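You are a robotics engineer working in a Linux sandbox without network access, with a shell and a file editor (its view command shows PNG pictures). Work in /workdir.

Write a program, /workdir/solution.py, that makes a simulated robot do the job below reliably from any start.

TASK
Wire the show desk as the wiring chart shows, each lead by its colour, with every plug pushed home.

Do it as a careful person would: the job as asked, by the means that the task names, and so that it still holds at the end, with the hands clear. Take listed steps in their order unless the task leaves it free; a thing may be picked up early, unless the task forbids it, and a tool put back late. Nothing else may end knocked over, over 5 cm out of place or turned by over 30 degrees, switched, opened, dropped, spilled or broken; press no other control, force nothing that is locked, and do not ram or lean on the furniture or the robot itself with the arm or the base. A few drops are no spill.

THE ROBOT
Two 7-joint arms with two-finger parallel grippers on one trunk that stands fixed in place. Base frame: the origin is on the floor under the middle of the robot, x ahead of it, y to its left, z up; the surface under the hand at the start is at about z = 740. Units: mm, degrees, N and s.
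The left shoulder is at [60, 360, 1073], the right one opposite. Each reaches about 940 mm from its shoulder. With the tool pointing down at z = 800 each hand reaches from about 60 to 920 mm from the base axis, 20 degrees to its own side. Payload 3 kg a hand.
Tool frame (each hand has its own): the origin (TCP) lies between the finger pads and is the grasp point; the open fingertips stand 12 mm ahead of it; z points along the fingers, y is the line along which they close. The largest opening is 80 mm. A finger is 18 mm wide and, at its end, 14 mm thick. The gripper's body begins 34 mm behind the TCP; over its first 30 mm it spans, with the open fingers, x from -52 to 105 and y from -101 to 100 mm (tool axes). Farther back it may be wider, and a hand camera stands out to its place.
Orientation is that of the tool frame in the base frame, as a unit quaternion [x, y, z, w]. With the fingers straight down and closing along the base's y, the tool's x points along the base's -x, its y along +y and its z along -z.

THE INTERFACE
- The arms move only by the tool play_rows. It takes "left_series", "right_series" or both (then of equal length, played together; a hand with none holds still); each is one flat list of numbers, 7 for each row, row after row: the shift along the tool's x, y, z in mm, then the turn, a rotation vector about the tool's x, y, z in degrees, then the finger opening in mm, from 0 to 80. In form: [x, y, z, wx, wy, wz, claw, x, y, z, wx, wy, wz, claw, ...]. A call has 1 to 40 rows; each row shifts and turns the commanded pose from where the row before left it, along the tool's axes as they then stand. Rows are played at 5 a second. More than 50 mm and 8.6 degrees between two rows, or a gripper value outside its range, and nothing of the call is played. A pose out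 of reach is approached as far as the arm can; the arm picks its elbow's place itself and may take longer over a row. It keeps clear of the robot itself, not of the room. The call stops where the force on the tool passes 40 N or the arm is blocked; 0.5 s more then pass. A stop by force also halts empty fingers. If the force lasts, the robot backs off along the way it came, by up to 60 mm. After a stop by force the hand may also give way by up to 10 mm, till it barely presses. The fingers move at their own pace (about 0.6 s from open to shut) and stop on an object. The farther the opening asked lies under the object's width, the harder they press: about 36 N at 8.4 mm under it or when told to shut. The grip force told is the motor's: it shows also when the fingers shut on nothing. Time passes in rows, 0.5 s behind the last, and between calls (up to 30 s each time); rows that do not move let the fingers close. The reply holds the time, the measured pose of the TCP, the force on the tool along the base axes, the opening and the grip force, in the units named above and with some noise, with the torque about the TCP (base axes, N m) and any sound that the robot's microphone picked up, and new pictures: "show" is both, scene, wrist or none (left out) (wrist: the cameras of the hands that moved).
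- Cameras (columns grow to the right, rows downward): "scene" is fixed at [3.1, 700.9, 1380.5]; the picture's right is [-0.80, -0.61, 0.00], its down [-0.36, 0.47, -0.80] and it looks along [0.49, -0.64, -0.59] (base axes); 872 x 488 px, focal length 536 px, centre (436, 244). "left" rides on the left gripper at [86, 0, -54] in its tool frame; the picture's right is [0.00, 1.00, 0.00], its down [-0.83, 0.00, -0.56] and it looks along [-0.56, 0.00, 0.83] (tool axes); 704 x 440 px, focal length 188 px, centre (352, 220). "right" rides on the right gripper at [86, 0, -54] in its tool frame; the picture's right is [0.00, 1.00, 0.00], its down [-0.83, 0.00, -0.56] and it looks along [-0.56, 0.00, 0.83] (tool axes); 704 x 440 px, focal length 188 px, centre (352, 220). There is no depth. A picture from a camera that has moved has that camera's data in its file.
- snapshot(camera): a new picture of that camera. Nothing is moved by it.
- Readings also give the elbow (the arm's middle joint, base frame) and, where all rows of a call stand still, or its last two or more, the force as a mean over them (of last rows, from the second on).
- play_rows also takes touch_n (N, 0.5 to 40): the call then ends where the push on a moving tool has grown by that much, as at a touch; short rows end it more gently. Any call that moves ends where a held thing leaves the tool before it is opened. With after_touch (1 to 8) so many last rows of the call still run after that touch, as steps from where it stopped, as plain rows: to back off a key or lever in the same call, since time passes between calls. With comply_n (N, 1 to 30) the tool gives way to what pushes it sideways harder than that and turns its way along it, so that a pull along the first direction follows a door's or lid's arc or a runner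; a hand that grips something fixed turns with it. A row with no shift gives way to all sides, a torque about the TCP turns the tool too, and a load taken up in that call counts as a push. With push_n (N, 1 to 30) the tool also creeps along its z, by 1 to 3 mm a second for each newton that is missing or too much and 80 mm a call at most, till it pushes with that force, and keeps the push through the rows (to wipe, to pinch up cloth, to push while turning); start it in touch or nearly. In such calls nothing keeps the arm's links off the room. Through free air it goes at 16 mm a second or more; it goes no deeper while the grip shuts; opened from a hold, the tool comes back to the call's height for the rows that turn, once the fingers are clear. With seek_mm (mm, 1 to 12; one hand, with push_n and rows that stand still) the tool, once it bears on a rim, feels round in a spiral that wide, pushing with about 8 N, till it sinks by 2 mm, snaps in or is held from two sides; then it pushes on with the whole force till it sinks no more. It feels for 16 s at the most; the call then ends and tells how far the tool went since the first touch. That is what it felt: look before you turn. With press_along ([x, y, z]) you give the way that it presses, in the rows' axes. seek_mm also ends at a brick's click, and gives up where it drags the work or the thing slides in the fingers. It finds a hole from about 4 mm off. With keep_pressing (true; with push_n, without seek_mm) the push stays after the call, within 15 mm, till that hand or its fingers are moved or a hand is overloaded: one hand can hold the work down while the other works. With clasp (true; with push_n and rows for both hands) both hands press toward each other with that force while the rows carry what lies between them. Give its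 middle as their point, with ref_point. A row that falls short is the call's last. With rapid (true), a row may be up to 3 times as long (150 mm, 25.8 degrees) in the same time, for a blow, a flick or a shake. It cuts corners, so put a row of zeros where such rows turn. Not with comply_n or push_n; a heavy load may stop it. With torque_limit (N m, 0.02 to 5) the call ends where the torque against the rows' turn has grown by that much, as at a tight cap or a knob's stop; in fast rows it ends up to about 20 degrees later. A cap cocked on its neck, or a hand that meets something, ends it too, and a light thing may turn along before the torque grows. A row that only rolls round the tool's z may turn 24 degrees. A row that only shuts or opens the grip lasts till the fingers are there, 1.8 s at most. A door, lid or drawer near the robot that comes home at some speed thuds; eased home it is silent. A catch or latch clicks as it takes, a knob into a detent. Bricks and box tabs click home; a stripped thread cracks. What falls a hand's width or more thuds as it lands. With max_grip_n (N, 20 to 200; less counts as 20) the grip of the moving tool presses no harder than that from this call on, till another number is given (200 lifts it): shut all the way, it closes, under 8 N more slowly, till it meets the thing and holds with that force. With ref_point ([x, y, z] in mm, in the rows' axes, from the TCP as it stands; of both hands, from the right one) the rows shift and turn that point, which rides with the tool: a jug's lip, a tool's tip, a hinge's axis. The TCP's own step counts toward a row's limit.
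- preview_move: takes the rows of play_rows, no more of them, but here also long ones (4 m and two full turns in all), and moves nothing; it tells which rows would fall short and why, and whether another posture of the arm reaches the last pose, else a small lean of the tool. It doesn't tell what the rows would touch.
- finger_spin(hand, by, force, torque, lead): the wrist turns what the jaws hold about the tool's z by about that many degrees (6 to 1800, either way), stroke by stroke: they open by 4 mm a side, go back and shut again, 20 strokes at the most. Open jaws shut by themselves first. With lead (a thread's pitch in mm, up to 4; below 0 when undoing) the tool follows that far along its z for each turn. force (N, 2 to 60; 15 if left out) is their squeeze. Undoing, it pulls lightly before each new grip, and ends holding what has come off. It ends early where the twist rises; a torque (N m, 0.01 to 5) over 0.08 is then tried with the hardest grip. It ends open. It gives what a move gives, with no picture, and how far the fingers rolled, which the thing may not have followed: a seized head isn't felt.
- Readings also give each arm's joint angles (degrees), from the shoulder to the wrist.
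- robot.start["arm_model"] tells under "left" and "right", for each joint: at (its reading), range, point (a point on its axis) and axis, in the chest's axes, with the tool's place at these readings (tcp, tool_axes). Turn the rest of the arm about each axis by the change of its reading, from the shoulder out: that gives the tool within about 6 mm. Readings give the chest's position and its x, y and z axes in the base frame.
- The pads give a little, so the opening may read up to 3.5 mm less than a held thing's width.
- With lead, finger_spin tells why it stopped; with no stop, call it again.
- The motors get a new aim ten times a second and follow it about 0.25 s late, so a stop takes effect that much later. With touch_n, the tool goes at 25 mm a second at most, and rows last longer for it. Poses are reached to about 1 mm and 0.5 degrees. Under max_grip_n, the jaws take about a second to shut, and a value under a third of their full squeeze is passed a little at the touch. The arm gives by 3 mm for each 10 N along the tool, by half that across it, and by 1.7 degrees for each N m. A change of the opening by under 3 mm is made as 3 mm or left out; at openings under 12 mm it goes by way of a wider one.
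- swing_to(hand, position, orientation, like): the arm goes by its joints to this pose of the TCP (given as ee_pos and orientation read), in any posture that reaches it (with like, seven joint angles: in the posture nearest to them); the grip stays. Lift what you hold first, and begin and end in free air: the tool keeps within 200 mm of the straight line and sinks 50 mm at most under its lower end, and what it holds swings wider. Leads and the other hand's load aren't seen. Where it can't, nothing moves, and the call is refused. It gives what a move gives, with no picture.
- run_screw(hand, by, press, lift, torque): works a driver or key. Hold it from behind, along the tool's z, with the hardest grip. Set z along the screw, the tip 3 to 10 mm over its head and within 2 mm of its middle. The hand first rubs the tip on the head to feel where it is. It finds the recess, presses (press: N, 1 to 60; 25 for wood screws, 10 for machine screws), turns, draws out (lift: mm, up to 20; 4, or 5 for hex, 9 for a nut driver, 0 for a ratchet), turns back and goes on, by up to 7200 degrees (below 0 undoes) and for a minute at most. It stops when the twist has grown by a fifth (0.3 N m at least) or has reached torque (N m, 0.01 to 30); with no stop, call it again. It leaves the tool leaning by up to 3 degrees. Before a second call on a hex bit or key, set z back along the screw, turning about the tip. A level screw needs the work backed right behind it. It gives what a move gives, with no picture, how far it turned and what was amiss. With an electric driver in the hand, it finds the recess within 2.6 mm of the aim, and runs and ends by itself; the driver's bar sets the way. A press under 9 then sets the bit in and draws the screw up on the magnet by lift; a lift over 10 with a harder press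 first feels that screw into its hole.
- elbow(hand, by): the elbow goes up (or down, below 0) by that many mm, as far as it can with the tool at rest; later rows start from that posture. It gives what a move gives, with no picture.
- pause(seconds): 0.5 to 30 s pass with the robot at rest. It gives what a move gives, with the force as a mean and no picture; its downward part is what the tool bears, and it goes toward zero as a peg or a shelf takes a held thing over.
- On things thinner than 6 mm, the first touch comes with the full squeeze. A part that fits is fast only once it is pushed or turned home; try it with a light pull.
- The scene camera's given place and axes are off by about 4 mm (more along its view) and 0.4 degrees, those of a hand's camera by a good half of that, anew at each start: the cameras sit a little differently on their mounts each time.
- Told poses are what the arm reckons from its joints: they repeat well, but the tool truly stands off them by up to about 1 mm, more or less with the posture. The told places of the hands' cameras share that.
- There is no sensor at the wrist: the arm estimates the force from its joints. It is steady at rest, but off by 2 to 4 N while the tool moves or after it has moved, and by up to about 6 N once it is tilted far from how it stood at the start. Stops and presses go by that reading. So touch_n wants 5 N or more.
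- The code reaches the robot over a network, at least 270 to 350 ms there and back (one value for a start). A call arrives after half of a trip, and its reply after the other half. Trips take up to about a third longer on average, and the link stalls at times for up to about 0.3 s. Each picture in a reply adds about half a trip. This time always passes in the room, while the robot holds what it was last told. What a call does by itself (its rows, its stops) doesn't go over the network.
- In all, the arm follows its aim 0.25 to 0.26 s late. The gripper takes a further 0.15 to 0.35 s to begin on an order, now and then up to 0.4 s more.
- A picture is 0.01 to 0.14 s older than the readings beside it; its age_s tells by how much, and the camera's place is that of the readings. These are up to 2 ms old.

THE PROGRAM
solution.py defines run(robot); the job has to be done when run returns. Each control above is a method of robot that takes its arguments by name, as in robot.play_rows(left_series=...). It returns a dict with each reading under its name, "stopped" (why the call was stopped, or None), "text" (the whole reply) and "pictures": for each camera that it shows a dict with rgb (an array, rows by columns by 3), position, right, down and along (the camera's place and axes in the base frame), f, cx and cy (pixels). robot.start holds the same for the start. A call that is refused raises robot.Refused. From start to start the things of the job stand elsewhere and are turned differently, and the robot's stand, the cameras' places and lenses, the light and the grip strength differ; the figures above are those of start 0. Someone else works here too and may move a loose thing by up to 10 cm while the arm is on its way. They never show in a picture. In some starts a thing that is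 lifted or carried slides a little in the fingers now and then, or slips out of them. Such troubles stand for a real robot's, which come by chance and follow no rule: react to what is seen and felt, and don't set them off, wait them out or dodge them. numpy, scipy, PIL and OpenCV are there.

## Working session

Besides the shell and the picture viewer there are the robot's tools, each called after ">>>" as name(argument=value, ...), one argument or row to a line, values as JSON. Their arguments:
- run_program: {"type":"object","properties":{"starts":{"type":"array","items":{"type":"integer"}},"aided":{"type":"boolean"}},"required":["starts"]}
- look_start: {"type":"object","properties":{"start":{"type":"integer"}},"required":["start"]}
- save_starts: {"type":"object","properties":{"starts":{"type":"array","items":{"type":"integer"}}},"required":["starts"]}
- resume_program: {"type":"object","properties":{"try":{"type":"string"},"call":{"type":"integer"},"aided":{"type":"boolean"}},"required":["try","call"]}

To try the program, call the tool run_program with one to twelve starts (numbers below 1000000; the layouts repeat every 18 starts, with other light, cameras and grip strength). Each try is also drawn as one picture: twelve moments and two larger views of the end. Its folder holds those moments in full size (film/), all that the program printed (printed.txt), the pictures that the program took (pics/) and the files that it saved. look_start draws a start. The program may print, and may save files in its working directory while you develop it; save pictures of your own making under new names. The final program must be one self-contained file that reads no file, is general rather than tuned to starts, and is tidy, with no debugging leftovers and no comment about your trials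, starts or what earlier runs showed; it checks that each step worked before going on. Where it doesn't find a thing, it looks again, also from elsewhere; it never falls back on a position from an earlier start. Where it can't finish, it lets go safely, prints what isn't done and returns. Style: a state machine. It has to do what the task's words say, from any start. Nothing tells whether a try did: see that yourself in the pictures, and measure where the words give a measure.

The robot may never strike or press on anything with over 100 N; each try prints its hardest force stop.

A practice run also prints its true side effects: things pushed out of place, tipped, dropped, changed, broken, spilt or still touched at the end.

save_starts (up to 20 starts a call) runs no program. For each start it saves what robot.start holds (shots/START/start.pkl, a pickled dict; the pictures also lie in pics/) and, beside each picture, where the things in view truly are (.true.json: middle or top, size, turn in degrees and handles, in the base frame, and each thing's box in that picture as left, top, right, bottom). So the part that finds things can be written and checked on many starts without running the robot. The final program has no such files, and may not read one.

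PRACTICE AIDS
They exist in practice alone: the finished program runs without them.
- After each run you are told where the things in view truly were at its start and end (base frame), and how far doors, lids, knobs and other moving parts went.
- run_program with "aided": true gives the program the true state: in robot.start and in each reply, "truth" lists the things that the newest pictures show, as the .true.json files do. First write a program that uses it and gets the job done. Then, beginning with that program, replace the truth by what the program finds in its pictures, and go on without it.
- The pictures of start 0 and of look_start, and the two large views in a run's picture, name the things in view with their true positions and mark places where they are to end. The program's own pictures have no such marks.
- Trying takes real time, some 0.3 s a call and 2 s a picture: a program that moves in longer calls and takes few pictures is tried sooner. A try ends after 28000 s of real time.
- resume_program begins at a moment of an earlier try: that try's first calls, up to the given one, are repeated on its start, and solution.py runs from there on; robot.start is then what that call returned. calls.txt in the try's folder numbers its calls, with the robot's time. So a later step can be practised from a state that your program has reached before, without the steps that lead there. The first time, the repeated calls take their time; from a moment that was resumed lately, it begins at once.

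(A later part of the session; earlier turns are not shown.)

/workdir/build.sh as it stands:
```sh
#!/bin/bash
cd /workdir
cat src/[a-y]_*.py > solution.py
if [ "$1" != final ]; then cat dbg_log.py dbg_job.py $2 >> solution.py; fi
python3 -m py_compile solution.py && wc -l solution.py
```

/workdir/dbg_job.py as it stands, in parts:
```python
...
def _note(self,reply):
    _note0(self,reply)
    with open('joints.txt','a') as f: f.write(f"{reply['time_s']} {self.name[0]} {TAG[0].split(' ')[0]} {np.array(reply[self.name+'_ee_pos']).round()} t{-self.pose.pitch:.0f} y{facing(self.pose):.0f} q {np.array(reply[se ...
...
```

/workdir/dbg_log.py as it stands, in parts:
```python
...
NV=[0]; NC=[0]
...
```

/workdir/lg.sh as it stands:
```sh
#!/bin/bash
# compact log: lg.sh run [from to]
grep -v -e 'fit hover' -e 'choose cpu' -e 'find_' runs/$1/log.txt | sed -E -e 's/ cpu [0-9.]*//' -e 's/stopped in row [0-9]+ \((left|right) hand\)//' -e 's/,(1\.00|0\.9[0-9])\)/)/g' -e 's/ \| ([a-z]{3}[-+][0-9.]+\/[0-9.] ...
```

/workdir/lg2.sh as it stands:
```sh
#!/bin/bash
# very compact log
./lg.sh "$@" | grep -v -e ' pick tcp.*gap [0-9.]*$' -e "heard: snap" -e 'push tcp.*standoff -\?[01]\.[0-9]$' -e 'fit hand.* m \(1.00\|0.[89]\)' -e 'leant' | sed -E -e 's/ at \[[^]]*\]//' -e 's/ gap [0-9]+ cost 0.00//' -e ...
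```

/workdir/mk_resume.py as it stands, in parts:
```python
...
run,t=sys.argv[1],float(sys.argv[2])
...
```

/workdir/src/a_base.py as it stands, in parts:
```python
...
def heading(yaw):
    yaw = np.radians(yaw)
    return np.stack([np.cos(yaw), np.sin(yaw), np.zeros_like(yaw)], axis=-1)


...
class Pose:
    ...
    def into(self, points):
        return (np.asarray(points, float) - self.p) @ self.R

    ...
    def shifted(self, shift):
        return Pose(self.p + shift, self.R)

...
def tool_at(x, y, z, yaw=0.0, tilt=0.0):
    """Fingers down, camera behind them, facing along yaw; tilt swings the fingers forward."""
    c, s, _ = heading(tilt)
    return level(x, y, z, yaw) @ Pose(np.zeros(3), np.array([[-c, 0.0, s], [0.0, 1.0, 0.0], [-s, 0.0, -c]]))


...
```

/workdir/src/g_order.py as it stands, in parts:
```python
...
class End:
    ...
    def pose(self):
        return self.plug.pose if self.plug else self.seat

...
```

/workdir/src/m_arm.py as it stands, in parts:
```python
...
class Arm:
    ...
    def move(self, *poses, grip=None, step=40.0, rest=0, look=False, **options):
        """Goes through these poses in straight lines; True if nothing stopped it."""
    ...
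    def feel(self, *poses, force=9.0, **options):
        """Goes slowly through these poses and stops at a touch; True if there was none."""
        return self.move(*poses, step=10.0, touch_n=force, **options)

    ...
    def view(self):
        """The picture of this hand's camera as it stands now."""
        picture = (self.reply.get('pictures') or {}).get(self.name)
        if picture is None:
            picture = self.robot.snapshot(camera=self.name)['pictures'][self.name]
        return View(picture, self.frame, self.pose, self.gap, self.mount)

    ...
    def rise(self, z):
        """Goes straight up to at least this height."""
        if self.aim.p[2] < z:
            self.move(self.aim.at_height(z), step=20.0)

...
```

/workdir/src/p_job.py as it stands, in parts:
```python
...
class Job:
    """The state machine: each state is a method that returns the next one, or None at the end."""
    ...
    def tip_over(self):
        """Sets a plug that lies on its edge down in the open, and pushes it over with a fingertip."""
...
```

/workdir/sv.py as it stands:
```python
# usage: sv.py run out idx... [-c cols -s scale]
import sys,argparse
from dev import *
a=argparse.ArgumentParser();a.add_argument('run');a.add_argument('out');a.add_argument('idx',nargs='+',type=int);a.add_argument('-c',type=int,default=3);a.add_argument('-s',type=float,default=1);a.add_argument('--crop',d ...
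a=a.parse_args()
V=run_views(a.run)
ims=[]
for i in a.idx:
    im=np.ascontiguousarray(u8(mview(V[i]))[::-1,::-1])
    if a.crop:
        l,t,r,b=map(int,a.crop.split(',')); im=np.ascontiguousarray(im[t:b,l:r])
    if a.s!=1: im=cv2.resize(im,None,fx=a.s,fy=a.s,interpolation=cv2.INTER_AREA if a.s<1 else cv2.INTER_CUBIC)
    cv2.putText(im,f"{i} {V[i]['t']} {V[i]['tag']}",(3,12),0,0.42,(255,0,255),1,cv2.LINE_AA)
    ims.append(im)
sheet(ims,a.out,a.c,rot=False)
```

View /workdir/v/a.png

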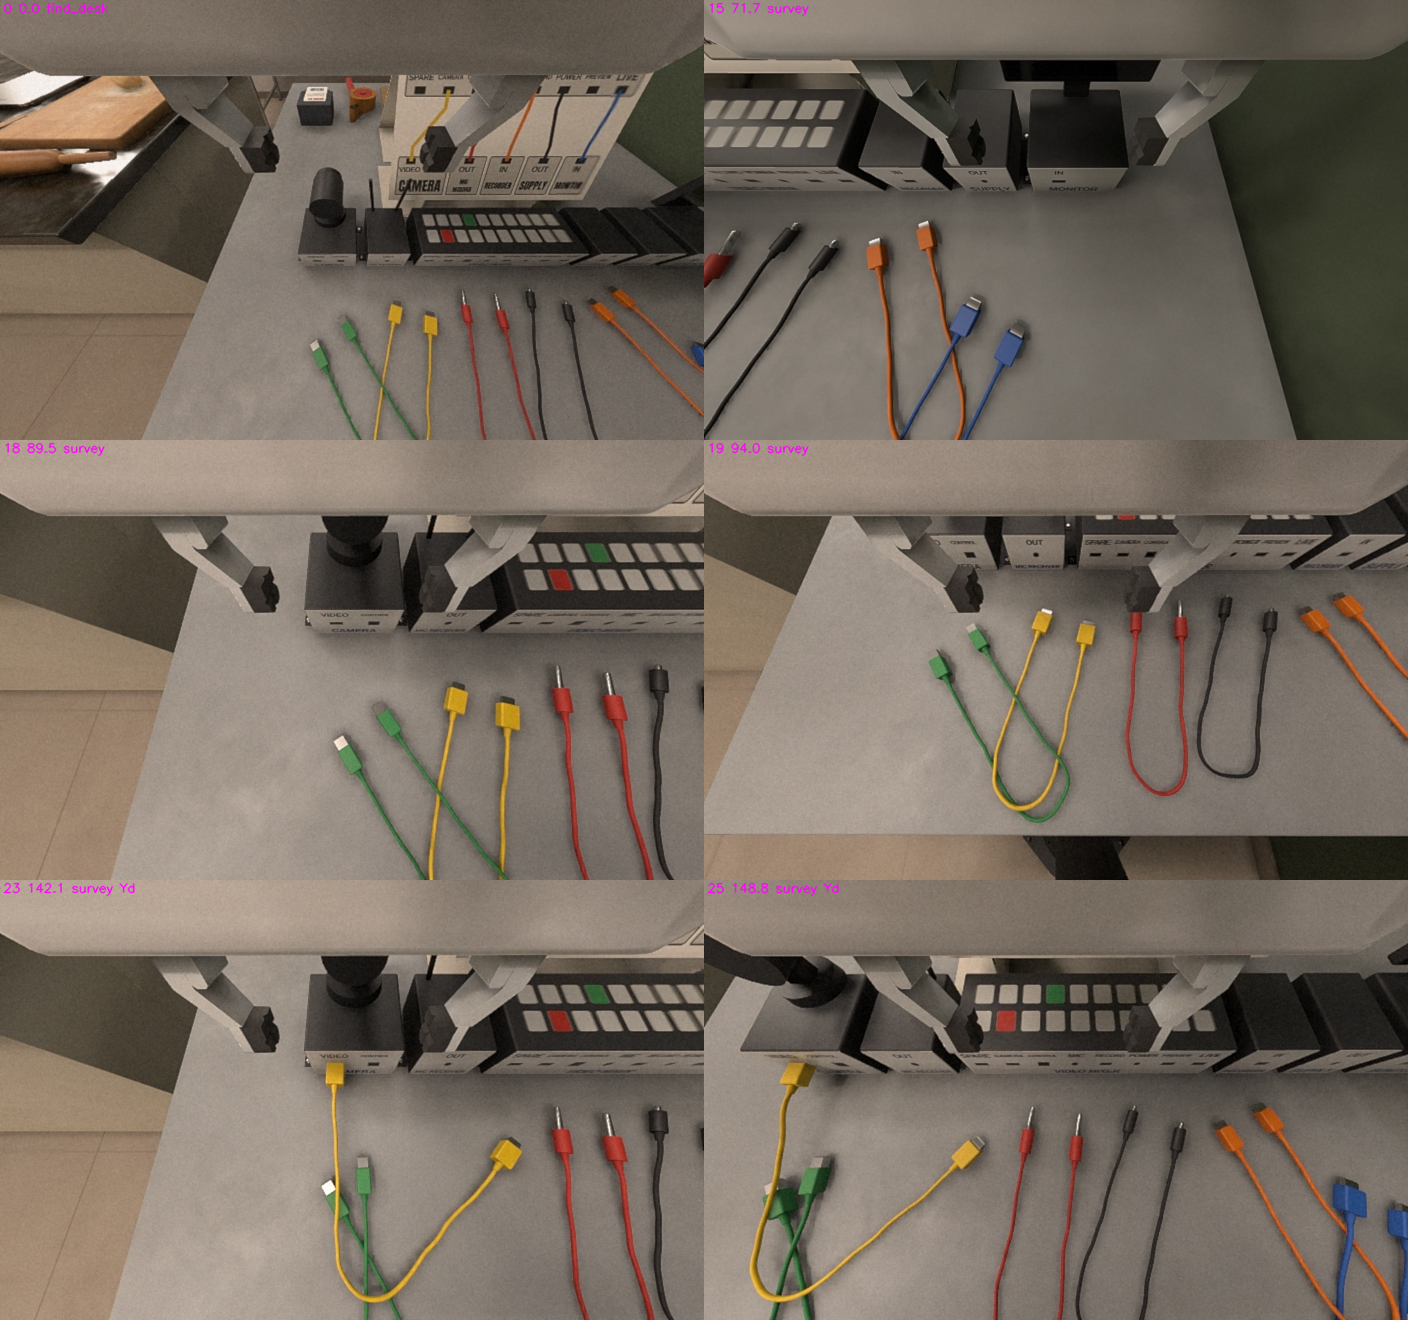

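```bash
cd /workdir && ./lg.sh 032_start121 340 425 | grep -v short; ./lg.sh 032_start121 740 1100 | grep -v short | cut -c1-150; python3 sv.py 032_start121 v/a.png 46 47 48 50 51 52 -c 2 -s 1
```

```text
341.0 survey v43 Ym= Yd= Gm= Gd(-161,328,9.1,73) Rm= Rd=
341.0 choose Gd try1 at [-162.2 324.7 18.6] yaw 73 tilt 9 gap 25 cost 0.50 UNDER | Gd:0.5 Bm:0.3
353.5 pick tcp [-162.8 325. 18.2] yaw 73.6 tilt 8.5 gap 13.2 -> tip_over
366.5 tip_over tcp [-172.6 318.4 27.4] yaw -0.3 tilt 7.9 gap 30.2
380.9 survey v47 Ym= Yd= Gm= Gd(-88,336,8.9,47) Rm= Rd=
380.9 choose Gd try2 at [-90.4 334.2 18.7] yaw 47 tilt 9 gap 25 cost 0.50 UNDER | Gd:0.5 Bm:0.3
392.7 pick tcp [-90.9 334.6 18.8] yaw 47.1 tilt 9.3 gap 13.2 -> tip_over
404.8 tip_over tcp [-173.1 381.1 29.2] yaw -0.1 tilt 8.1 gap 30.2
419.2 survey v51 Ym= Yd= Gm= Gd(-51,350,8.9,37) Rm= Rd=
750.7 tug tcp [-215. -367.7 16.2] yaw -241.5 tilt -10.0 gap 2.8
766.7 survey v85 Om= Od= Km= Kd= Bm(-202,-212,6.5,50) Bd=
766.7 choose Bm try3 at [-202.5 -212.4 15.6] yaw 50 tilt 12 gap 30 cost 0.10 | Gd:X Bm:0.1
778.9 pick tcp [-202.3 -212.4 16.2] yaw 49.9 tilt 11.6 gap 20.2
 fit hand [ 0.5 0.5 -0.7] [-0.5 4. 0.3] m 0.99 v 89
 ! 794.0 [ -13. -105.4 42.6] F [-0.6, 1.4, 0.0] gap 20.2 ['the right : [7.0, 0.0, 0.4]', 'heard: snap', ': sank; ']
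796.4 push tcp [ -12.9 -105.5 42.6] yaw -0.0 tilt 9.3 gap 20.2 standoff -1.1
811.7 survey v90 Om= Od= Km= Kd= Bm= Bd=
827.4 survey v93 Ym= Yd= Gm= Gd(-50,350,8.6,36) Rm= Rd=
827.4 choose Gd try3 at [-107.6 278.7 14.3] yaw 52 tilt 8 gap 12 cost 0.42 TUG to [-157.5 216.2 21.3] UNDER | Gd:X -> tug
 ! 845.2 [-157.7 216.4 16.6] F [0.2, 0.1, 5.2] gap 2.8 [": TOUCH
845.2 tug tcp [-157.7 216.4 16.6] yaw 52.3 tilt 7.9 gap 2.8
862.8 survey v96 Ym= Yd= Gm= Gd(-93,280,8.9,26) Rm= Rd=
862.8 choose Gd try4 at [-95.7 278.6 15.3] yaw 26 tilt 9 gap 25 cost 0.00 UNDER
876.3 pick tcp [-95.9 278. 14.8] yaw 26.0 tilt 9.2 gap 13.4 -> tip_over
888.9 tip_over tcp [-172.7 330.9 24.3] yaw 0.1 tilt 8.3 gap 30.2
 ! 894.2 [-44.8 360.1 159.8] F [0.9, 0.4, 3.1] gap 30.2 ['heard: thud']
904.4 survey v100 Ym= Yd= Gm= Gd(-70,354,8.6,41) Rm= Rd=
904.4 choose Gd try5 at [-123.4 268.3 14.3] yaw 65 tilt 8 gap 12 cost 0.51 TUG to [-181.5 174.9 21.3] UNDER | Gd:X -> tug
923.6 tug tcp [-181.8 175.6 17.1] yaw 64.8 tilt 8.2 gap 2.8
940.6 survey v103 Ym= Yd= Gm= Gd(-126,258,8.9,36) Rm= Rd=
940.6 choose Gd try6 at [-128.7 255.8 15.1] yaw 36 tilt 8 gap 25 cost 0.00 UNDER
951.9 pick tcp [-128.3 256.3 14.6] yaw 35.9 tilt 7.8 gap 13.4 -> tip_over
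968.5 tip_over tcp [-172.3 383.7 24.5] yaw 0.3 tilt 8.3 gap 30.5
 ! 973.9 [-45.2 360.1 159.7] F [1.8, 0.8, 3.5] gap 30.2 ['heard: thud']
983.9 survey v107 Ym= Yd= Gm= Gd(-63,354,8.8,36) Rm= Rd=
983.9 choose Gd try7 at [-68.5 349.6 18.7] yaw 30 tilt 9 gap 23 cost 0.78 UNDER | Gd:0.8
995.3 pick tcp [-68.7 349.3 18.2] yaw 30.0 tilt 9.0 gap 13.2 -> tip_over
1007.2 tip_over tcp [-176.3 322.5 27.8] yaw 0.0 tilt 7.9 gap 30.2
 ! 1012.3 [-44.9 360. 159.4] F [0.3, 1.4, 2.6] gap 30.2 ['heard: thud']
1022.5 survey v111 Ym= Yd= Gm= Gd(-68,351,8.8,38) Rm= Rd=
1022.5 choose Gd try8 at [-111.5 295. 14.3] yaw 70 tilt 8 gap 12 cost 0.49 TUG to [-178.8 208. 21.3] UNDER | Gd:X -> tug
1041.4 tug tcp [-178.7 208.4 16.8] yaw 69.9 tilt 7.9 gap 2.2
1058.0 survey v114 Ym= Yd= Gm= Gd(-132,260,8.5,33) Rm= Rd=
1058.0 choose Gd try9 at [-134.9 258.3 15.1] yaw 33 tilt 8 gap 25 cost 0.00 UNDER
1069.5 pick tcp [-135.4 258.8 14.1] yaw 33.0 tilt 8.1 gap 13.4 -> tip_over
1082.2 tip_over tcp [-172.9 385.8 24.2] yaw -0.2 tilt 8.0 gap 30.5
 ! 1087.5 [-45.1 360. 160. ] F [1.8, -0.3, 2.7] gap 30.2 ['heard: thud']
1096.6 survey v118 Ym= Yd= Gm= Gd(-74,354,8.5,40) Rm= Rd=
1096.6 choose Gd try10 at [-132.2 259.8 14.3] yaw 64 tilt 8 gap 12 cost 0.52 TUG to [-189.8 166.1 21.3] UNDER | Gd:X -> tug
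```

View /workdir/v/a.png

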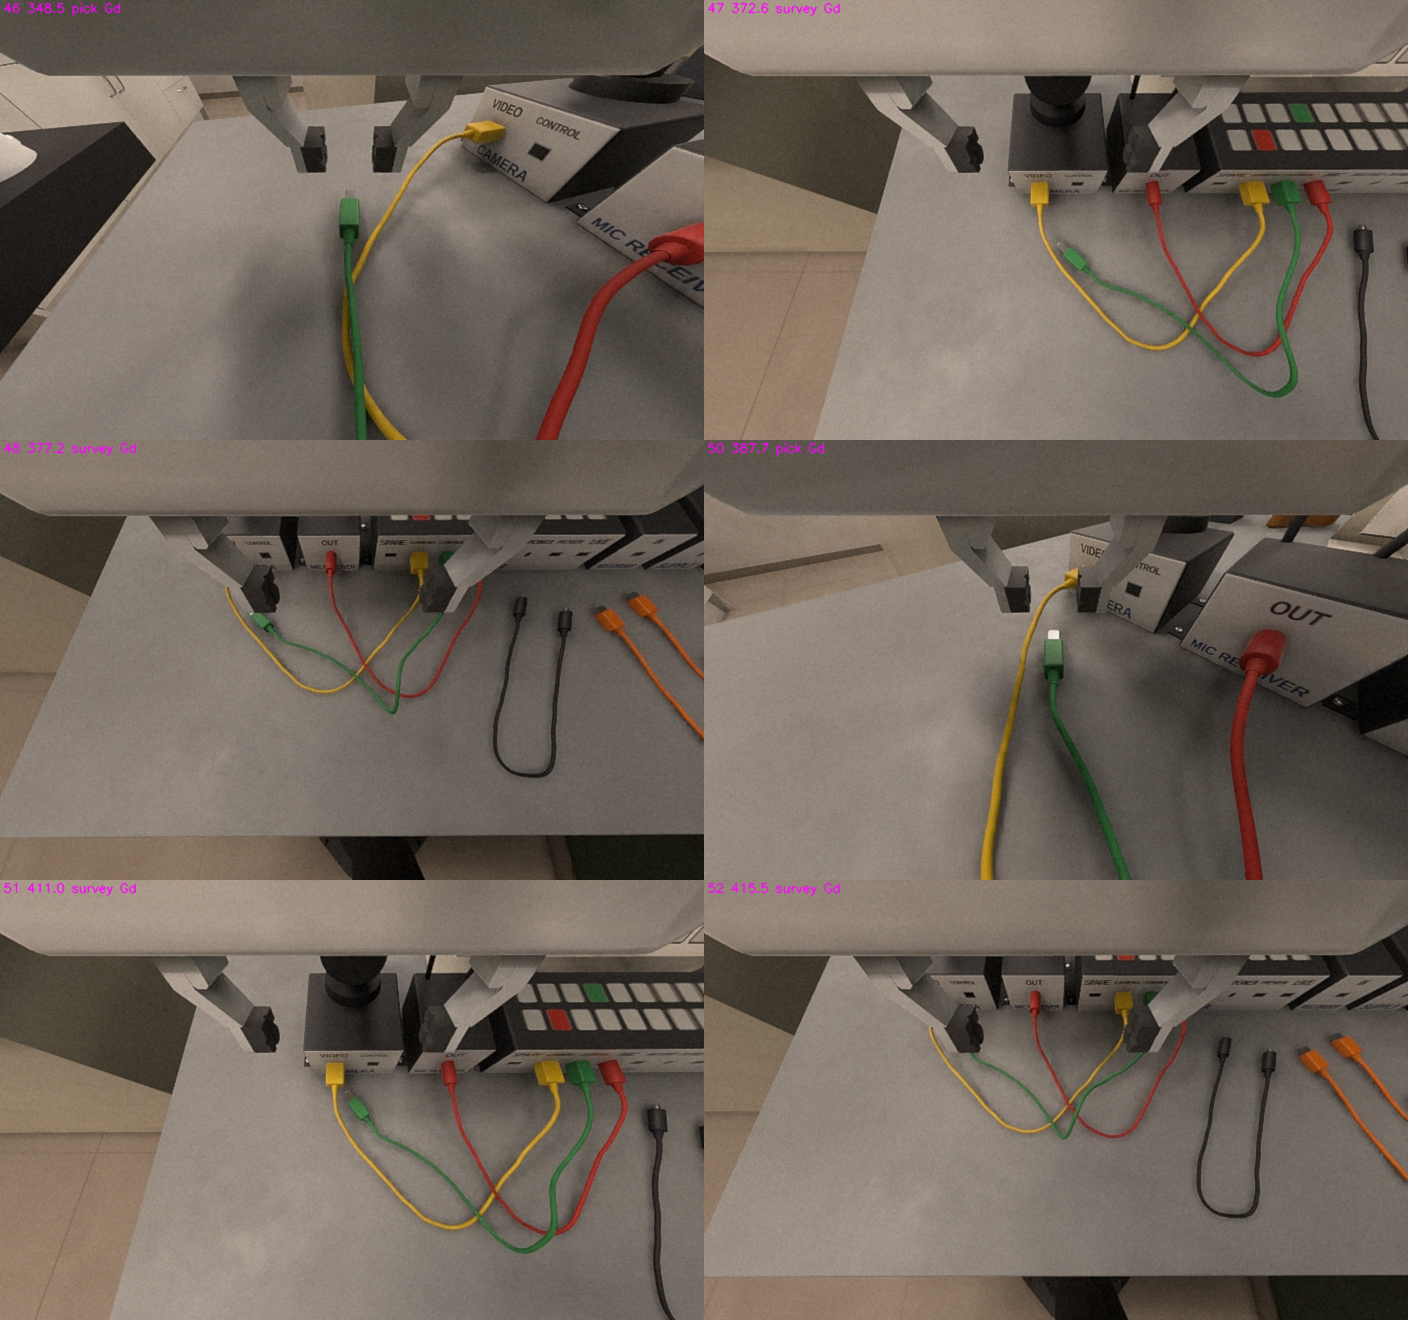

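```bash
cd /workdir && cat exp_tip.py; cat src/e_cords.py; ./lg2.sh 021_start55 90 420 | grep -v short | cut -c1-150
```

```text
def _tip(self):
    arm,end=self.arm,self.end
    def show(tag):
        F=arm.reply['left_force']; st=arm.reply['stopped']
        r=self.robot.play_rows(left_series=[0,0,0,0,0,0,arm.grip],show="wrist"); arm._note(r); arm.view()
        T=[t for t in r.get('truth',[]) if 'green plug' in t['name'] and t['centre'][1]>100]
        T=max(T,key=lambda t:t['centre'][1])
        L=[t for t in r.get('truth',[]) if 'green lead' in t['name']][0]
        print(tag,arm.pose.p.round(),np.round(F[2]),str(st)[:9],arm.frame.into(T['centre']).round(),T['yaw'],T['foot_top_z'],L.get('foot_top_z'))
    arm.rise(80)
    way=WAYS[N[0]]; N[0]+=1
    for x,y,yaw in way:
        arm.move(tool_at(x,y,80,yaw,8),step=20); show('via')
    arm.feel(tool_at(x,y,17,yaw,8)); show('low')
    arm.move(grip=30,rest=3); show('open')
    arm.rise(90)
    return self.survey if N[0]<len(WAYS) else None
WAYS=[[(-65,185,0)],[(-120,60,0)],[(-260,200,90),(-270,60,0)],[(-200,330,0)]]; N=[0]
Job.tip_over=_tip; Job.tip_over.__name__='tip_over'

# ---------------------------------------------------------------------------------- the cords

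class Area:
    """The part of the table before the devices that one arm looks after, as a grid."""
    cell = 2.0

    def __init__(self, side):
        self.xs = np.arange(-330.0, -7.0, self.cell)
        self.ys = np.arange(-340.0, 340.0, self.cell) + 220.0 * side

    def grid(self, z):
        return np.stack(np.broadcast_arrays(self.xs[:, None], self.ys, z), axis=-1)

    def cells(self, points):
        """The (column, row) places of these points in the grid."""
        return (points[..., [1, 0]] - [self.ys[0], self.xs[0]]) / self.cell

    def tally(self, points, values):
        """For each cell, the sum of the values of the points in it and next to it."""
        sums = np.zeros((len(self.xs), len(self.ys)))
        np.add.at(sums, tuple(np.round(self.cells(points)).astype(int).T[::-1]), values)
        return ndimage.convolve(sums, disc(3), mode='constant')


def without_specks(mask):
    parts, _ = ndimage.label(ndimage.binary_dilation(mask))
    return mask & (np.bincount(parts.ravel(), mask.ravel()) >= 18)[parts]


def lead_pixels(view, colour):
    """The pixels of this colour; for black, thin dark lines too."""
    mask = view.paint.masks[colour]
    if colour == 'black':
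        light = view.paint.rgb.max(axis=2)
        mask = mask | view.open & (light < 0.62 * cv2.morphologyEx(light, cv2.MORPH_CLOSE, disc(9)))
    return mask


def colour_codes(view, points):
    """One bit for each colour that the view shows at a point, and the top bit where it can't see."""
    image = np.where(view.open, 0, 128).astype(np.uint8)
    for bit, colour in enumerate(COLOURS):
        image |= cv2.dilate(lead_pixels(view, colour).astype(np.uint8), disc(3)) << bit
    pixels = view.project(points)
    return ndimage.map_coordinates(image, [pixels[..., 1], pixels[..., 0]], order=0, cval=128)


def best_depths(views, colour, points):
    """Those of the points at which the views agree best on this colour, along each line of sight."""
    pixels, shown = [view.project(points) for view in views], []
    for view, at in zip(views, pixels):
        soft = cv2.GaussianBlur(lead_pixels(view, colour).astype(np.float32), (0, 0), 1.3)
        shown.append(pixel_values(soft / np.maximum(cv2.dilate(soft, disc(7)), 0.3), at))
    score = np.maximum(shown, 0.3).mean(axis=0) - 0.015 * np.sqrt(points[:, 2])
    keep = score > np.where(points[:, 0] < -240, 0.3, 0.5)
    for view, at, seen in zip(views, pixels, shown):
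        best = np.zeros(view.grey.shape, np.float32)
        index = tuple(np.clip(np.round(at[:, ::-1]).astype(int), 0, np.array(best.shape) - 1).T)
        np.maximum.at(best, index, score)
        keep &= (seen < 0.5) | (score > cv2.dilate(best, disc(3))[index] - 0.06)
    return points[keep]


class Cords:
    """Where each lead lies or hangs, as a map of its colour's cells and their heights."""

    def __init__(self, views, area):
        self.area = area
        space = np.stack([area.grid(z) for z in np.arange(CORD_RADIUS, 90.0, 2.5)])
        space = space[space[..., 2] < SOCKET_HEIGHT + 6 - 0.55 * space[..., 0]]
        codes = [colour_codes(view, space) for view in views]
        possible = np.all(codes, axis=0)
        space, codes = space[possible], [code[possible] for code in codes]
        needed = np.where((space[:, 2] == CORD_RADIUS) & (space[:, 0] < -240), 1, 2)
        self.points, self.maps = {}, {}
        for bit, colour in enumerate(COLOURS):
            points = best_depths(views, colour, space[sum(code >> bit & 1 for code in codes) >= needed])
            count, total = (area.tally(points, values) for values in (1.0, points[:, 2]))
            height = total / np.maximum(count, 1)
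            self.maps[colour] = without_specks(count > 0)
            self.points[colour] = area.grid(np.where(height < 4.5, CORD_RADIUS, height))[self.maps[colour]]

    def trace(self, plug, length):
        """Follows the cord from this plug's boot; returns poses 5 mm apart that face along it."""
        ridge = ndimage.gaussian_filter(self.maps[plug.colour].astype(np.float32), 1.0)
        covered = np.any(list(self.maps.values()), axis=0)
        gain = np.maximum(np.minimum(ridge / 0.3, 1) + 0.5 * ridge, 0.5 * covered) - 0.5
        bends = np.arange(-32.0, 33.0, 8.0)
        paths = np.array([[[*plug.pose.out([-BODY / 2 - BOOT, 0, 0])[:2], plug.pose.yaw + 180]]])
        scores, best = np.zeros(1), (0.0, [])
        for _ in range(int(length / 5)):
            steps = (paths[:, -1:] + box([0], [0], bends)).reshape(-1, 3)
            steps += 5 * heading(steps[:, 2])
            totals = (scores[:, None] - (bends / 45) ** 2).ravel() + pixel_values(gain, self.area.cells(steps))
            order = np.argsort(-totals)
            _, distinct = np.unique(np.round(steps[order] / [2, 2, 16]), axis=0, return_index=True)
            keep = order[np.sort(distinct)[:80]]
            paths, scores = np.hstack([paths[keep // len(bends)], steps[keep, None]]), totals[keep]
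            if scores[0] > best[0]:
                best = (scores[0], paths[0, 1:])
        return [level(x, y, 0, yaw) for x, y, yaw in best[1]]

    def far_end(self, plug):
        """A guess at the plug at the other end of this one's cord; None if little of the cord shows."""
        path = self.trace(plug, CORD_LENGTH + BOOT + BODY)
        if len(path) < 20:
            return None
        return Plug(plug.colour, path[-1].nudged([-BODY / 2, 0, plug.kind.height / 2, 0, 0, 0]))

    def drop_shadows(self, plugs):
        """Shadows look black, too: puts the cord that runs from these plugs in place of the black points."""
        dark, cord = self.points['black'], [NOTHING]
        for path in filter(None, (self.trace(plug, CORD_LENGTH) for plug in plugs)):
            near = np.array([np.hypot(*(dark - step.p)[:, :2].T) < 3 for step in path])
            seen = np.flatnonzero(near.any(axis=1))
            if len(seen):
                heights = np.interp(range(len(path)), seen, [dark[near[k], 2].mean() for k in seen])
                cord += [step.out(box([0], [-2.5, 2.5], [z])) for step, z in zip(path, heights)]
        self.points['black'] = np.vstack(cord)

    def around(self, plug, tail=30.0):
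        """For each colour, its points without this plug itself and the first stretch of its cord."""
        kind, half = plug.kind, BODY / 2
        own = self.points[plug.colour]
        x, y, _ = plug.pose.into(own).T
        margin = outside(x, y, -half - BOOT, half, kind.width / 2)
        keep = margin > 7
        for step in self.trace(plug, tail):
            keep &= np.hypot(*(own - step.p)[:, :2].T) > 7
        # Its own cord doesn't show on the plug, but where it comes up to both sides it lies across it.
        sides = [own[keep & (margin < 14) & (x > -half - BOOT) & (way * y > 0)] for way in (-1, 1)]
        across = np.linspace(*(side.mean(axis=0) for side in sides), 20) if min(map(len, sides)) > 5 else NOTHING
        return {**self.points, plug.colour: np.vstack([own[keep], across * [1, 1, 0] + [0, 0, plug.pose.p[2] + 8]])}


def guess_cord(first, second, bend_y):
    """The likely run of a cord between two plug poses: a V with its bend at this y.

    Returns its points, and how unsure each is.
    """
    a, b = (pose.out([[-BODY / 2 - BOOT, 0, 0], [-BODY / 2 - BOOT - 10, 0, 0]]) for pose in (first, second))
    bends = box(min(a[1, 0], b[1, 0]) - np.arange(0.0, 220.0, 4.0), [bend_y], [0])
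    lengths = np.linalg.norm(bends - a[1], axis=1) + np.linalg.norm(bends - b[1], axis=1)
    corners = np.vstack([a, bends[np.abs(lengths - CORD_LENGTH).argmin()], b[::-1]])
    run = np.append(0, np.cumsum(np.linalg.norm(np.diff(corners, axis=0), axis=1)))
    along = np.linspace(0, run[-1], 81)
    points = np.column_stack([np.interp(along, run, corners[:, k]) for k in range(3)])
    sag = np.maximum(first.p[2] - 0.3 * along, second.p[2] - 0.3 * along[::-1])
    points[:, 2] = np.maximum(sag, CORD_RADIUS)
    return points, 2.0 + 0.06 * np.minimum(along, along[::-1])

97.2 v18 Ym(-81,201,6.9,-3) Yd(-86,260,6.6,-7) Gm(-111,303,7.0,8) Gd(-105,361,6.5,11) Rm(-77,49,8.8,24) Rd(-102,103,8.4,24)
97.2 > Yd try1 yaw -7 tilt 6 | Om:0.5 Od:0.7 Bm:0.3
143.7 v23 Ym(-81,205,7.2,-38) Gm(-53,333,7.3,-44) Gd(-78,366,8.2,-41,0.77) Rm(-77,48,8.4,24) Rd(-102,103,8.1,24)
143.7 > Ym try1 yaw -38 | Gm:X Gd:0.6 Om:0.5 Od:0.7 Bm:0.3
194.1 v28 Gm(-26,340,6.7,-20) Gd(-59,372,5.6,-4,0.84) Rm(-77,49,8.6,23) Rd(-102,103,8.3,24)
194.1 > Rd try1 yaw 24 tilt 7 | Gm:X Gd:X Om:0.5 Od:0.7 Bm:0.3
242.7 v33 Gm(-26,340,6.8,-20) Gd(-59,372,5.7,-5,0.84) Rm(-76,60,9.0,-41)
242.7 > Rm try1 yaw -35 tilt 7 gap 26 cost 0.10 | Gm:X Gd:X Rm:0.1 Om:0.5 Od:0.7 Bm:0.3
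276.9 push tcp [-13.8 66.1 38.5] yaw -0.2 tilt 2.9 gap 13.9 standoff -2.4
292.5 v38 Gm(-26,340,6.7,-20) Gd(-59,372,6.1,-5,0.84)
308.1 v41 Om(-146,-95,5.9,-12) Od(-173,-151,7.2,-10) Km(-87,-18,5.3,28) Kd(-61,-74,5.6,26) Bm(-47,-250,7.6,-32) Bd(-79,-301,7.7,-31)
308.1 > Bd try1 yaw -31 tilt 7 | Gm:X Gd:X Om:0.3 Od:X Bm:0.3
354.2 v46 Om(-146,-95,5.6,-12) Od(-172,-152,6.3,-8) Km(-86,-19,5.2,28) Kd(-61,-75,5.6,26) Bm(-46,-253,7.4,-2)
354.2 > Bm try1 yaw -2 tilt 7 | Gm:X Gd:X Om:0.5 Od:0.5
400.3 v51 Om(-146,-95,6.0,-12) Od(-172,-152,6.6,-8) Km(-86,-19,5.6,28) Kd(-61,-75,6.1,26)
400.3 > Km try1 yaw 28 | Gm:X Gd:X Om:0.5 Od:0.5 Kd:X
 fit hand [ 0.1 -0.9 0.4] [ 0. 1.7 -0.4] m 0.69 v 55
```

```bash
cd /workdir && cat > exp_tip2.py <<'E'
def _tip(self):
    arm,end=self.arm,self.end
    def show(tag):
        r=self.robot.play_rows(left_series=[0,0,0,0,0,0,arm.grip],show="wrist"); arm._note(r); arm.view()
        T=[t for t in r.get('truth',[]) if 'green plug' in t['name'] and t['centre'][1]>100]
        T=max(T,key=lambda t:t['centre'][1])
        print(tag,NV[0]-1,arm.pose.p.round(),arm.frame.into(T['centre']).round(),T['yaw'],T['foot_top_z'])
        return arm.frame.into(T['centre'])
    yaw=60
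    arm.rise(60); arm.move(tool_at(-190,365,60,yaw,8),step=20); arm.feel(tool_at(-190,365,17,yaw,8)); show('low')
    arm.move(grip=60,rest=3); c=show('open')
    side=heading(yaw+90); base=arm.aim
    for way in (1,-1,-1,1):
        off=(c-base.p)@side
        # the finger on the side -way comes to the plug
        at=base.shifted(side*(off+way*(30-9))+[0,0,7.5])
        arm.move(at,step=5)
        for k,d in enumerate((5,10,15)):
            arm.move(at.shifted(side*way*d+[0,0,0.8*k]),step=2); c=show(f'w{way} d{d}')
        arm.move(at,step=5); c=show('back')
    arm.rise(90); show('up')
    return None
Job.tip_over=_tip; Job.tip_over.__name__='tip_over'
E
python3 mk_resume.py 032_start121 341.0 exp_tip2.py
```

```text
1637 solution.py
['146 341.0 s play_rows\n'] ['Gm', 'Rd', 'Rm', 'Yd', 'Ym'] l
```

>>> resume_program(
  try="032_start121",
  call=146,
  aided=true,
)

```text
start 121: the program ran to its end; ended at 447 s after 62 calls; force stops 0; side effects: none; picture: runs/033_start121/film.png
truly, at the start (base frame, mm): yellow lead middle [374.0, 105.0, 744.0]; yellow plug middle [503.0, 101.0, 746.0], turned -109.0 degrees; yellow plug middle [485.0, 42.0, 746.0], turned -103.0 degrees; green lead middle [356.0, 136.0, 745.0]; green plug middle [441.0, 230.0, 747.0], turned -57.0 degrees; green plug middle [479.0, 185.0, 747.0], turned -56.0 degrees; red lead middle [383.0, -40.0, 743.0]; red plug middle [513.0, -29.0, 747.0], turned -98.0 degrees; red plug middle [505.0, -88.0, 747.0], turned -98.0 degrees; orange lead middle [401.0, -348.0, 744.0]; orange plug middle [506.0, -276.0, 745.0], turned -68.0 degrees; orange plug middle [529.0, -331.0, 745.0], turned -68.0 degrees; black lead middle [400.0, -138.0, 743.0]; black plug middle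 [527.0, -156.0, 746.0], turned -112.0 degrees; black plug middle [505.0, -212.0, 746.0], turned -112.0 degrees; blue lead middle [313.0, -361.0, 743.0]
truly, at the end (base frame, mm): yellow lead middle [475.0, 120.0, 754.0]; yellow plug middle [580.0, 246.0, 772.0], turned -89.0 degrees; yellow plug middle [580.0, -10.0, 772.0], turned -90.0 degrees; green lead middle [425.0, 52.0, 762.0]; green plug middle [402.0, 240.0, 747.0], turned -1.0 degrees; green plug middle [582.0, -48.0, 772.0], turned 89.0 degrees; red lead middle [474.0, 14.0, 755.0]; red plug middle [591.0, 110.0, 772.0], turned -90.0 degrees; red plug middle [591.0, -86.0, 772.0], turned -90.0 degrees; orange lead middle [401.0, -348.0, 744.0]; orange plug middle [506.0, -276.0, 745.0], turned -68.0 degrees; orange plug middle [529.0, -331.0, 745.0], turned -68.0 degrees; black lead middle [400.0, -138.0, 743.0]; black plug middle [527.0, -156.0, 746.0], turned -112.0 degrees; black plug middle [505.0, -212.0, 746.0], turned -112.0 degrees; blue lead middle [313.0, -361.0, 743.0]
low 7 [-190.  365.   19.] [-188.  369.    8.] 52.0 [740.0, 756.0]
open 8 [-190.  365.   19.] [-178.  365.    7.] -4.0 [740.0, 754.0]
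w1 d5 9 [-203.  373.   26.] [-186.  370.    7.] -2.0 [740.0, 755.0]
w1 d10 10 [-207.  376.   27.] [-191.  371.    8.] -1.0 [740.0, 756.0]
w1 d15 11 [-213.  378.   28.] [-196.  373.    8.] 1.0 [740.0, 757.0]
back 12 [-200.  370.   27.] [-195.  373.    7.] 1.0 [740.0, 754.0]
w-1 d5 13 [-175.  356.   27.] [-194.  373.    7.] 1.0 [740.0, 754.0]
w-1 d10 14 [-171.  353.   27.] [-193.  372.    7.] 0.0 [740.0, 754.0]
w-1 d15 15 [-166.  351.   28.] [-193.  372.    7.] 0.0 [740.0, 754.0]
back 16 [-178.  358.   27.] [-193.  372.    7.] 0.0 [740.0, 754.0]
w-1 d5 17 [-173.  355.   27.] [-192.  372.    7.] 0.0 [740.0, 754.0]
w-1 d10 18 [-168.  352.   28.] [-191.  372.    7.] 0.0 [740.0, 754.0]
w-1 d15 19 [-164.  349.   29.] [-191.  372.    7.] 0.0 [740.0, 754.0]
back 20 [-176.  357.   27.] [-191.  372.    7.] 0.0 [740.0, 754.0]
w1 d5 21 [-215.  379.   27.] [-192.  372.    7.] -1.0 [740.0, 754.0]
w1 d10 22 [-220.  382.   28.] [-192.  372.    7.] -1.0 [740.0, 754.0]
w1 d15 23 [-225.  385.   29.] [-192.  372.    7.] -1.0 [740.0, 754.0]
back 24 [-212.  376.   27.] [-192.  372.    7.] -1.0 [740.0, 754.0]
up 25 [-212.  376.   91.] [-192.  372.    7.] -1.0 [740.0, 754.0]
left: ['Gd', 'Om', 'Od', 'Km', 'Kd', 'Bm', 'Bd']
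```

```bash
cd /workdir && grep -n -E 'tip_over|G[md] try' runs/021_start55/log.txt | sed -E 's/ cpu.*//' | cut -c1-130 | head -24; head -3 runs/023_start55/log.txt | cut -c1-200; cat runs/02[3-7]_start55/printed.txt | cut -c1-100 | head -50; python3 - <<'E'
import json
for k,l in enumerate(open('/workdir/runs/021_start55/views.jsonl')):
    v=json.loads(l)
    if v['hand']=='left' and v['t']>500 and v['t']<1000: print(k,v['t'],v['tag'],end='; ')
E
```

```text
104:647.8 choose Gm try1 at [-161.7  314.8   14.3] yaw 41 tilt 8 gap 19 cost 1.34 TUG to [-212.7  253.1   21.3] UNDER | Gm:X Gd:X
118:717.0 choose Gd try1 at [-234.1  313.5   14.3] yaw 56 tilt 8 gap 12 cost 2.06 TUG to [-222.3  234.3   21.3] UNDER | Gm:X Gd:X
121:751.0 choose Gm try2 at [-125.1  343.5   14.6] yaw 36 tilt -10 gap 12 cost 3.01 TUG to [-234.3  356.4   21.6] UNDER | Gm:X Gd:
125:775.4 choose Gd try2 at [-207.4  276.4   14.3] yaw 47 tilt 8 gap 12 cost 1.70 TUG to [-237.4  258.4   21.3] UNDER | Gm:X Gd:X
128:807.9 choose Gm try3 at [-117.9  359.    18.4] yaw 25 tilt 7 gap 22 cost 0.58 UNDER | Gm:0.6 Gd:X
137:867.0 choose Gd try3 at [-197.2  218.9   14.3] yaw -94 tilt 8 gap 12 cost 1.84 TUG to [-197.4   68.9   21.3] UNDER | Gd:X
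140:903.9 choose Gd try4 at [-166.7  232.9   14.3] yaw -38 tilt 8 gap 12 cost 3.49 TUG to [-220.7  137.1   21.3] UNDER | Gd:X
144:927.4 choose Gd try5 at [-192.8  276.6   18.5] yaw 101 tilt 7 gap 32 cost 0.60 UNDER | Gd:0.6
146:940.5 pick tcp [-193.   275.8   18.6] yaw -258.6 tilt 7.3 gap 12.9 -> tip_over
148:954.9 tip_over tcp [-174.   348.2   29.9] yaw -0.0 tilt 7.8 gap 30.0 -> let_go
150:969.6 choose Gd try6 at [-160.7  357.4   14.7] yaw 53 tilt 4 gap 25 cost 0.00 UNDER | 
152:982.5 pick tcp [-160.4  357.2   14.7] yaw 53.1 tilt 4.7 gap 13.2 -> tip_over
154:995.5 tip_over tcp [-172.6  404.3   30.6] yaw 0.2 tilt 8.1 gap 30.0 -> let_go
156:1010.0 choose Gd try7 at [-165.3  404.5   15.3] yaw 61 tilt 9 gap 25 cost 0.00 UNDER | 
158:1022.2 pick tcp [-165.4  403.9   15.2] yaw 61.0 tilt 8.7 gap 13.2 -> tip_over
159:1035.0 tip_over tcp [-172.9  337.3   26.1] yaw -0.1 tilt 7.8 gap 30.4 -> let_go
161:1049.4 choose Gd try8 at [-160.1  344.2   14.6] yaw 47 tilt 4 gap 22 cost 0.08 UNDER | Gd:0.1
163:1061.6 pick tcp [-160.8  344.5   14.6] yaw 47.2 tilt 4.2 gap 13.2 -> tip_over
164:1074.0 tip_over tcp [-173.5  391.5   24.7] yaw 0.1 tilt 8.1 gap 30.4 -> let_go
166:1087.2 choose Gd try9 at [-163.9  395.3   15.1] yaw 54 tilt 8 gap 25 cost 0.00 UNDER | 
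168:1099.5 pick tcp [-164.1  395.2   14.9] yaw 54.3 tilt 7.6 gap 13.2 -> tip_over
169:1111.9 tip_over tcp [-173.3  348.7   24.9] yaw 0.2 tilt 8.0 gap 30.4 -> let_go
171:1126.6 choose Gd try10 at [-161.4  353.8   14.5] yaw 46 tilt 4 gap 25 cost 0.00 UNDER | 
173:1138.6 pick tcp [-161.8  353.7   14.4] yaw 46.2 tilt 3.6 gap 13.2 -> tip_over
927.4 _restore -> survey
938.5 survey v0 Ym= Yd= Gm= Gd(-194,279,9.6,119,0.97) Rm= Rd= | yel-0.5/0.98/1.00 yel+1.0/1.00/1.00 gre-0.5/1.00/1.00 red-0.4/1.00/1.00 red+0.3/1.00/1.00 cpu 2.3 -> choose
927.4 choose cpu 0.0 -> survey
laid [-172.7  376.6   17.6] [1.2, 0.2, -0.1] stopped in row 6 (le [([-166.0, 376.0, 8.0], -126.0, 90
open [-172.8  377.    17.7] [0.6, 0.3, -0.5] None [([-158.0, 385.0, 8.0], -85.0, 89, [740.0, 757.0])
over [-170.   365.    32.5] [-0.1, 0.6, -0.7] None [([-160.0, 373.0, 15.0], -174.0, 69, [737.0, 773.
down [-170.1  365.    25.5] [-0.3, 0.7, 0.2] None [([-158.0, 373.0, 11.0], -146.0, 77, [737.0, 765.0
roll -8 [-169.9  368.6   26.6] [0.4, -0.4, -0.7] None [([-158.0, 376.0, 12.0], -152.0, 76, [737.0, 7
roll -3 [-170.3  373.7   25.8] [-1.1, 0.5, -1.2] None [([-158.0, 382.0, 11.0], -151.0, 76, [737.0, 7
roll 2 [-170.1  378.5   23.6] [-0.2, 0.1, -0.4] None [([-158.0, 386.0, 10.0], -138.0, 79, [737.0, 76
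roll 6 [-170.   383.1   20.5] [-0.2, 0.4, -0.3] None [([-157.0, 391.0, 9.0], -137.0, 83, [738.0, 761
clear [-169.9  386.8   20.6] [0.0, -0.3, -0.2] None [([-157.0, 395.0, 9.0], -137.0, 83, [738.0, 761.
up [-169.6  386.9   59.1] [0.2, -0.6, -0.4] None [([-178.0, 401.0, 9.0], -107.0, 85, [739.0, 759.0])
laid [-172.8  377.2   16. ] [0.0, 1.0, 0.8] None [([-168.0, 377.0, 8.0], 173.0, 89, [740.0, 757.0])]
open [-172.8  377.    14.9] [0.4, 0.3, -0.3] None [([-160.0, 384.0, 9.0], -51.0, 90, [740.0, 757.0])
over [-170.2  365.3   33.2] [0.7, 0.4, -2.2] None [([-161.0, 372.0, 15.0], -176.0, 68, [736.0, 774.0
down [-170.1  365.5   26.3] [-1.1, -0.1, -0.3] None [([-159.0, 372.0, 12.0], -157.0, 75, [737.0, 767
roll -8 [-169.5  369.6   26.5] [-0.3, -0.3, 0.3] None [([-159.0, 376.0, 12.0], -154.0, 75, [737.0, 7
roll -3 [-169.5  374.4   26.4] [0.2, 0.9, -0.4] None [([-159.0, 381.0, 12.0], -154.0, 76, [737.0, 76
roll 2 [-169.8  379.6   24.1] [-0.7, -0.4, -0.9] None [([-159.0, 386.0, 11.0], -142.0, 78, [737.0, 7
roll 6 [-169.9  383.5   21.2] [0.1, 1.0, -0.6] None [([-158.0, 391.0, 10.0], -136.0, 81, [738.0, 761
clear [-170.1  387.1   21.2] [-0.5, 0.5, -1.8] None [([-159.0, 394.0, 10.0], -136.0, 81, [738.0, 761
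up [-169.6  387.2   59.8] [-0.4, 1.3, -0.7] None [([-175.0, 399.0, 9.0], -112.0, 84, [739.0, 760.0])
laid [-172.5  374.7   15.7] [1.2, 1.0, -0.5] None [([-168.0, 375.0, 9.0], -178.0, 85, [739.0, 759.0]
open [-172.6  375.    15.6] [0.6, 1.1, -0.5] None [([-162.0, 381.0, 9.0], -50.0, 90, [740.0, 758.0])
over [-169.6  363.2   33.2] [0.1, 2.2, -1.0] None [([-162.0, 369.0, 15.0], -176.0, 68, [736.0, 774.0
down [-169.8  363.1   26.1] [0.3, 2.1, -0.9] None [([-160.0, 369.0, 12.0], -152.0, 76, [737.0, 766.0
roll -8 [-169.3  366.5   26.6] [-1.1, 0.0, -0.1] None [([-160.0, 372.0, 12.0], -155.0, 75, [737.0, 7
roll -3 [-169.5  371.9   26.6] [0.2, -0.2, -0.9] None [([-160.0, 378.0, 12.0], -156.0, 76, [737.0, 7
roll 2 [-169.8  376.5   24. ] [0.4, 0.6, -0.2] None [([-160.0, 382.0, 11.0], -142.0, 78, [737.0, 764
roll 6 [-169.5  380.7   21.2] [0.2, -0.1, 0.1] None [([-159.0, 387.0, 10.0], -136.0, 82, [738.0, 761
clear [-169.5  384.8   20.9] [-0.7, -0.4, -0.7] None [([-159.0, 391.0, 10.0], -136.0, 82, [738.0, 76
up [-169.6  384.7   60. ] [0.4, 0.5, -0.9] None [([-173.0, 395.0, 9.0], -115.0, 84, [739.0, 760.0])]
left: ['Gd']
moved [-201.  320.   18.] 1.0 stopped i [-202.  326.    8.] -134.0 [740.0, 756.0]
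open [-201.  320.   18.] 0.0 None [-200.  324.    8.] 98.0 [740.0, 756.0]
down [-188.  324.   28.] 0.0 stopped i [-200.  324.    8.] 22.0 [740.0, 756.0]
roll -8 [-191.  324.   28.] 6.0 None [-201.  324.    9.] 20.0 [740.0, 758.0]
roll -3 [-198.  323.   23.] 11.0 None [-197.  325.    8.] 94.0 [740.0, 756.0]
roll 2 [-203.  321.   21.] 0.0 None [-197.  324.    8.] 101.0 [740.0, 756.0]
roll 6 [-206.  322.   21.] -0.0 None [-200.  323.    8.] 111.0 [740.0, 756.0]
up [-210.  321.   61.] 0.0 None [-205.  321.    8.] 122.0 [740.0, 756.0]
down [-217.  318.   28.] -0.0 stopped i [-204.  322.    8.] 114.0 [740.0, 756.0]
roll -8 [-214.  318.   29.] 8.0 None [-201.  322.    9.] -158.0 [740.0, 758.0]
roll -3 [-207.  318.   28.] 10.0 None [-199.  322.   10.] -162.0 [739.0, 760.0]
roll 2 [-203.  319.   21.] 16.0 None [-201.  322.    8.] 115.0 [740.0, 756.0]
roll 6 [-202.  318.   16.] -1.0 None [-201.  322.    8.] 131.0 [740.0, 756.0]
up [-196.  320.   60.] -1.0 None [-201.  322.    8.] 116.0 [740.0, 756.0]
left: ['Gd']
up [-150.  350.  110.] -1.0 None [-147.  356.   99.] -108.0 [831.0, 848.0] None
rolled [-164.  351.  120.] -4.0 stopped i [-171.  361.  118.] 161.0 [850.0, 866.0] None
low [-150.  350.   78.] -2.0 None [-156.  359.   73.] 161.0 [802.0, 823.0] None
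open [-150.  350.   78.] -2.0 None [-169.  357.    8.] 164.0 [740.0, 756.0] None
77 639.6 survey Om; 78 644.1 survey Om; 79 647.8 survey Om; 80 671.5 survey Gm; 81 675.3 survey Gm; 82 679.7 survey Gm; 83 686.0 pick Yd; 84 710.0 survey Yd; 85 713.2 survey Yd; 86 717.0 survey Yd; 87 744.3 survey Gd; 88 747.3 survey Gd; 89 751.0 survey Gd; 90 767.2 survey Gm; 91 771.8 survey Gm; 92 775.4 survey Gm; 93 799.8 survey Gd; 94 804.3 survey Gd; 95 807.9 survey Gd; 96 814.9 pick Gm; 97 837.6 carry Gm; 98 858.5 survey Gm; 99 862.3 survey Gm; 100 867.0 survey Gm; 101 895.5 survey Gd; 102 899.2 survey Gd; 103 903.9 survey Gd; 104 919.1 survey Gd; 105 923.7 survey Gd; 106 927.4 survey Gd; 107 935.4 pick Gd; 108 963.1 survey Gd; 109 966.1 survey Gd; 110 969.6 survey Gd; 111 977.5 pick Gd; 
```

```bash
cd /workdir && python3 sv.py 021_start55 v/a.png 94 99 105 109 -c 2 -s 1
```

```text
(no output)
```

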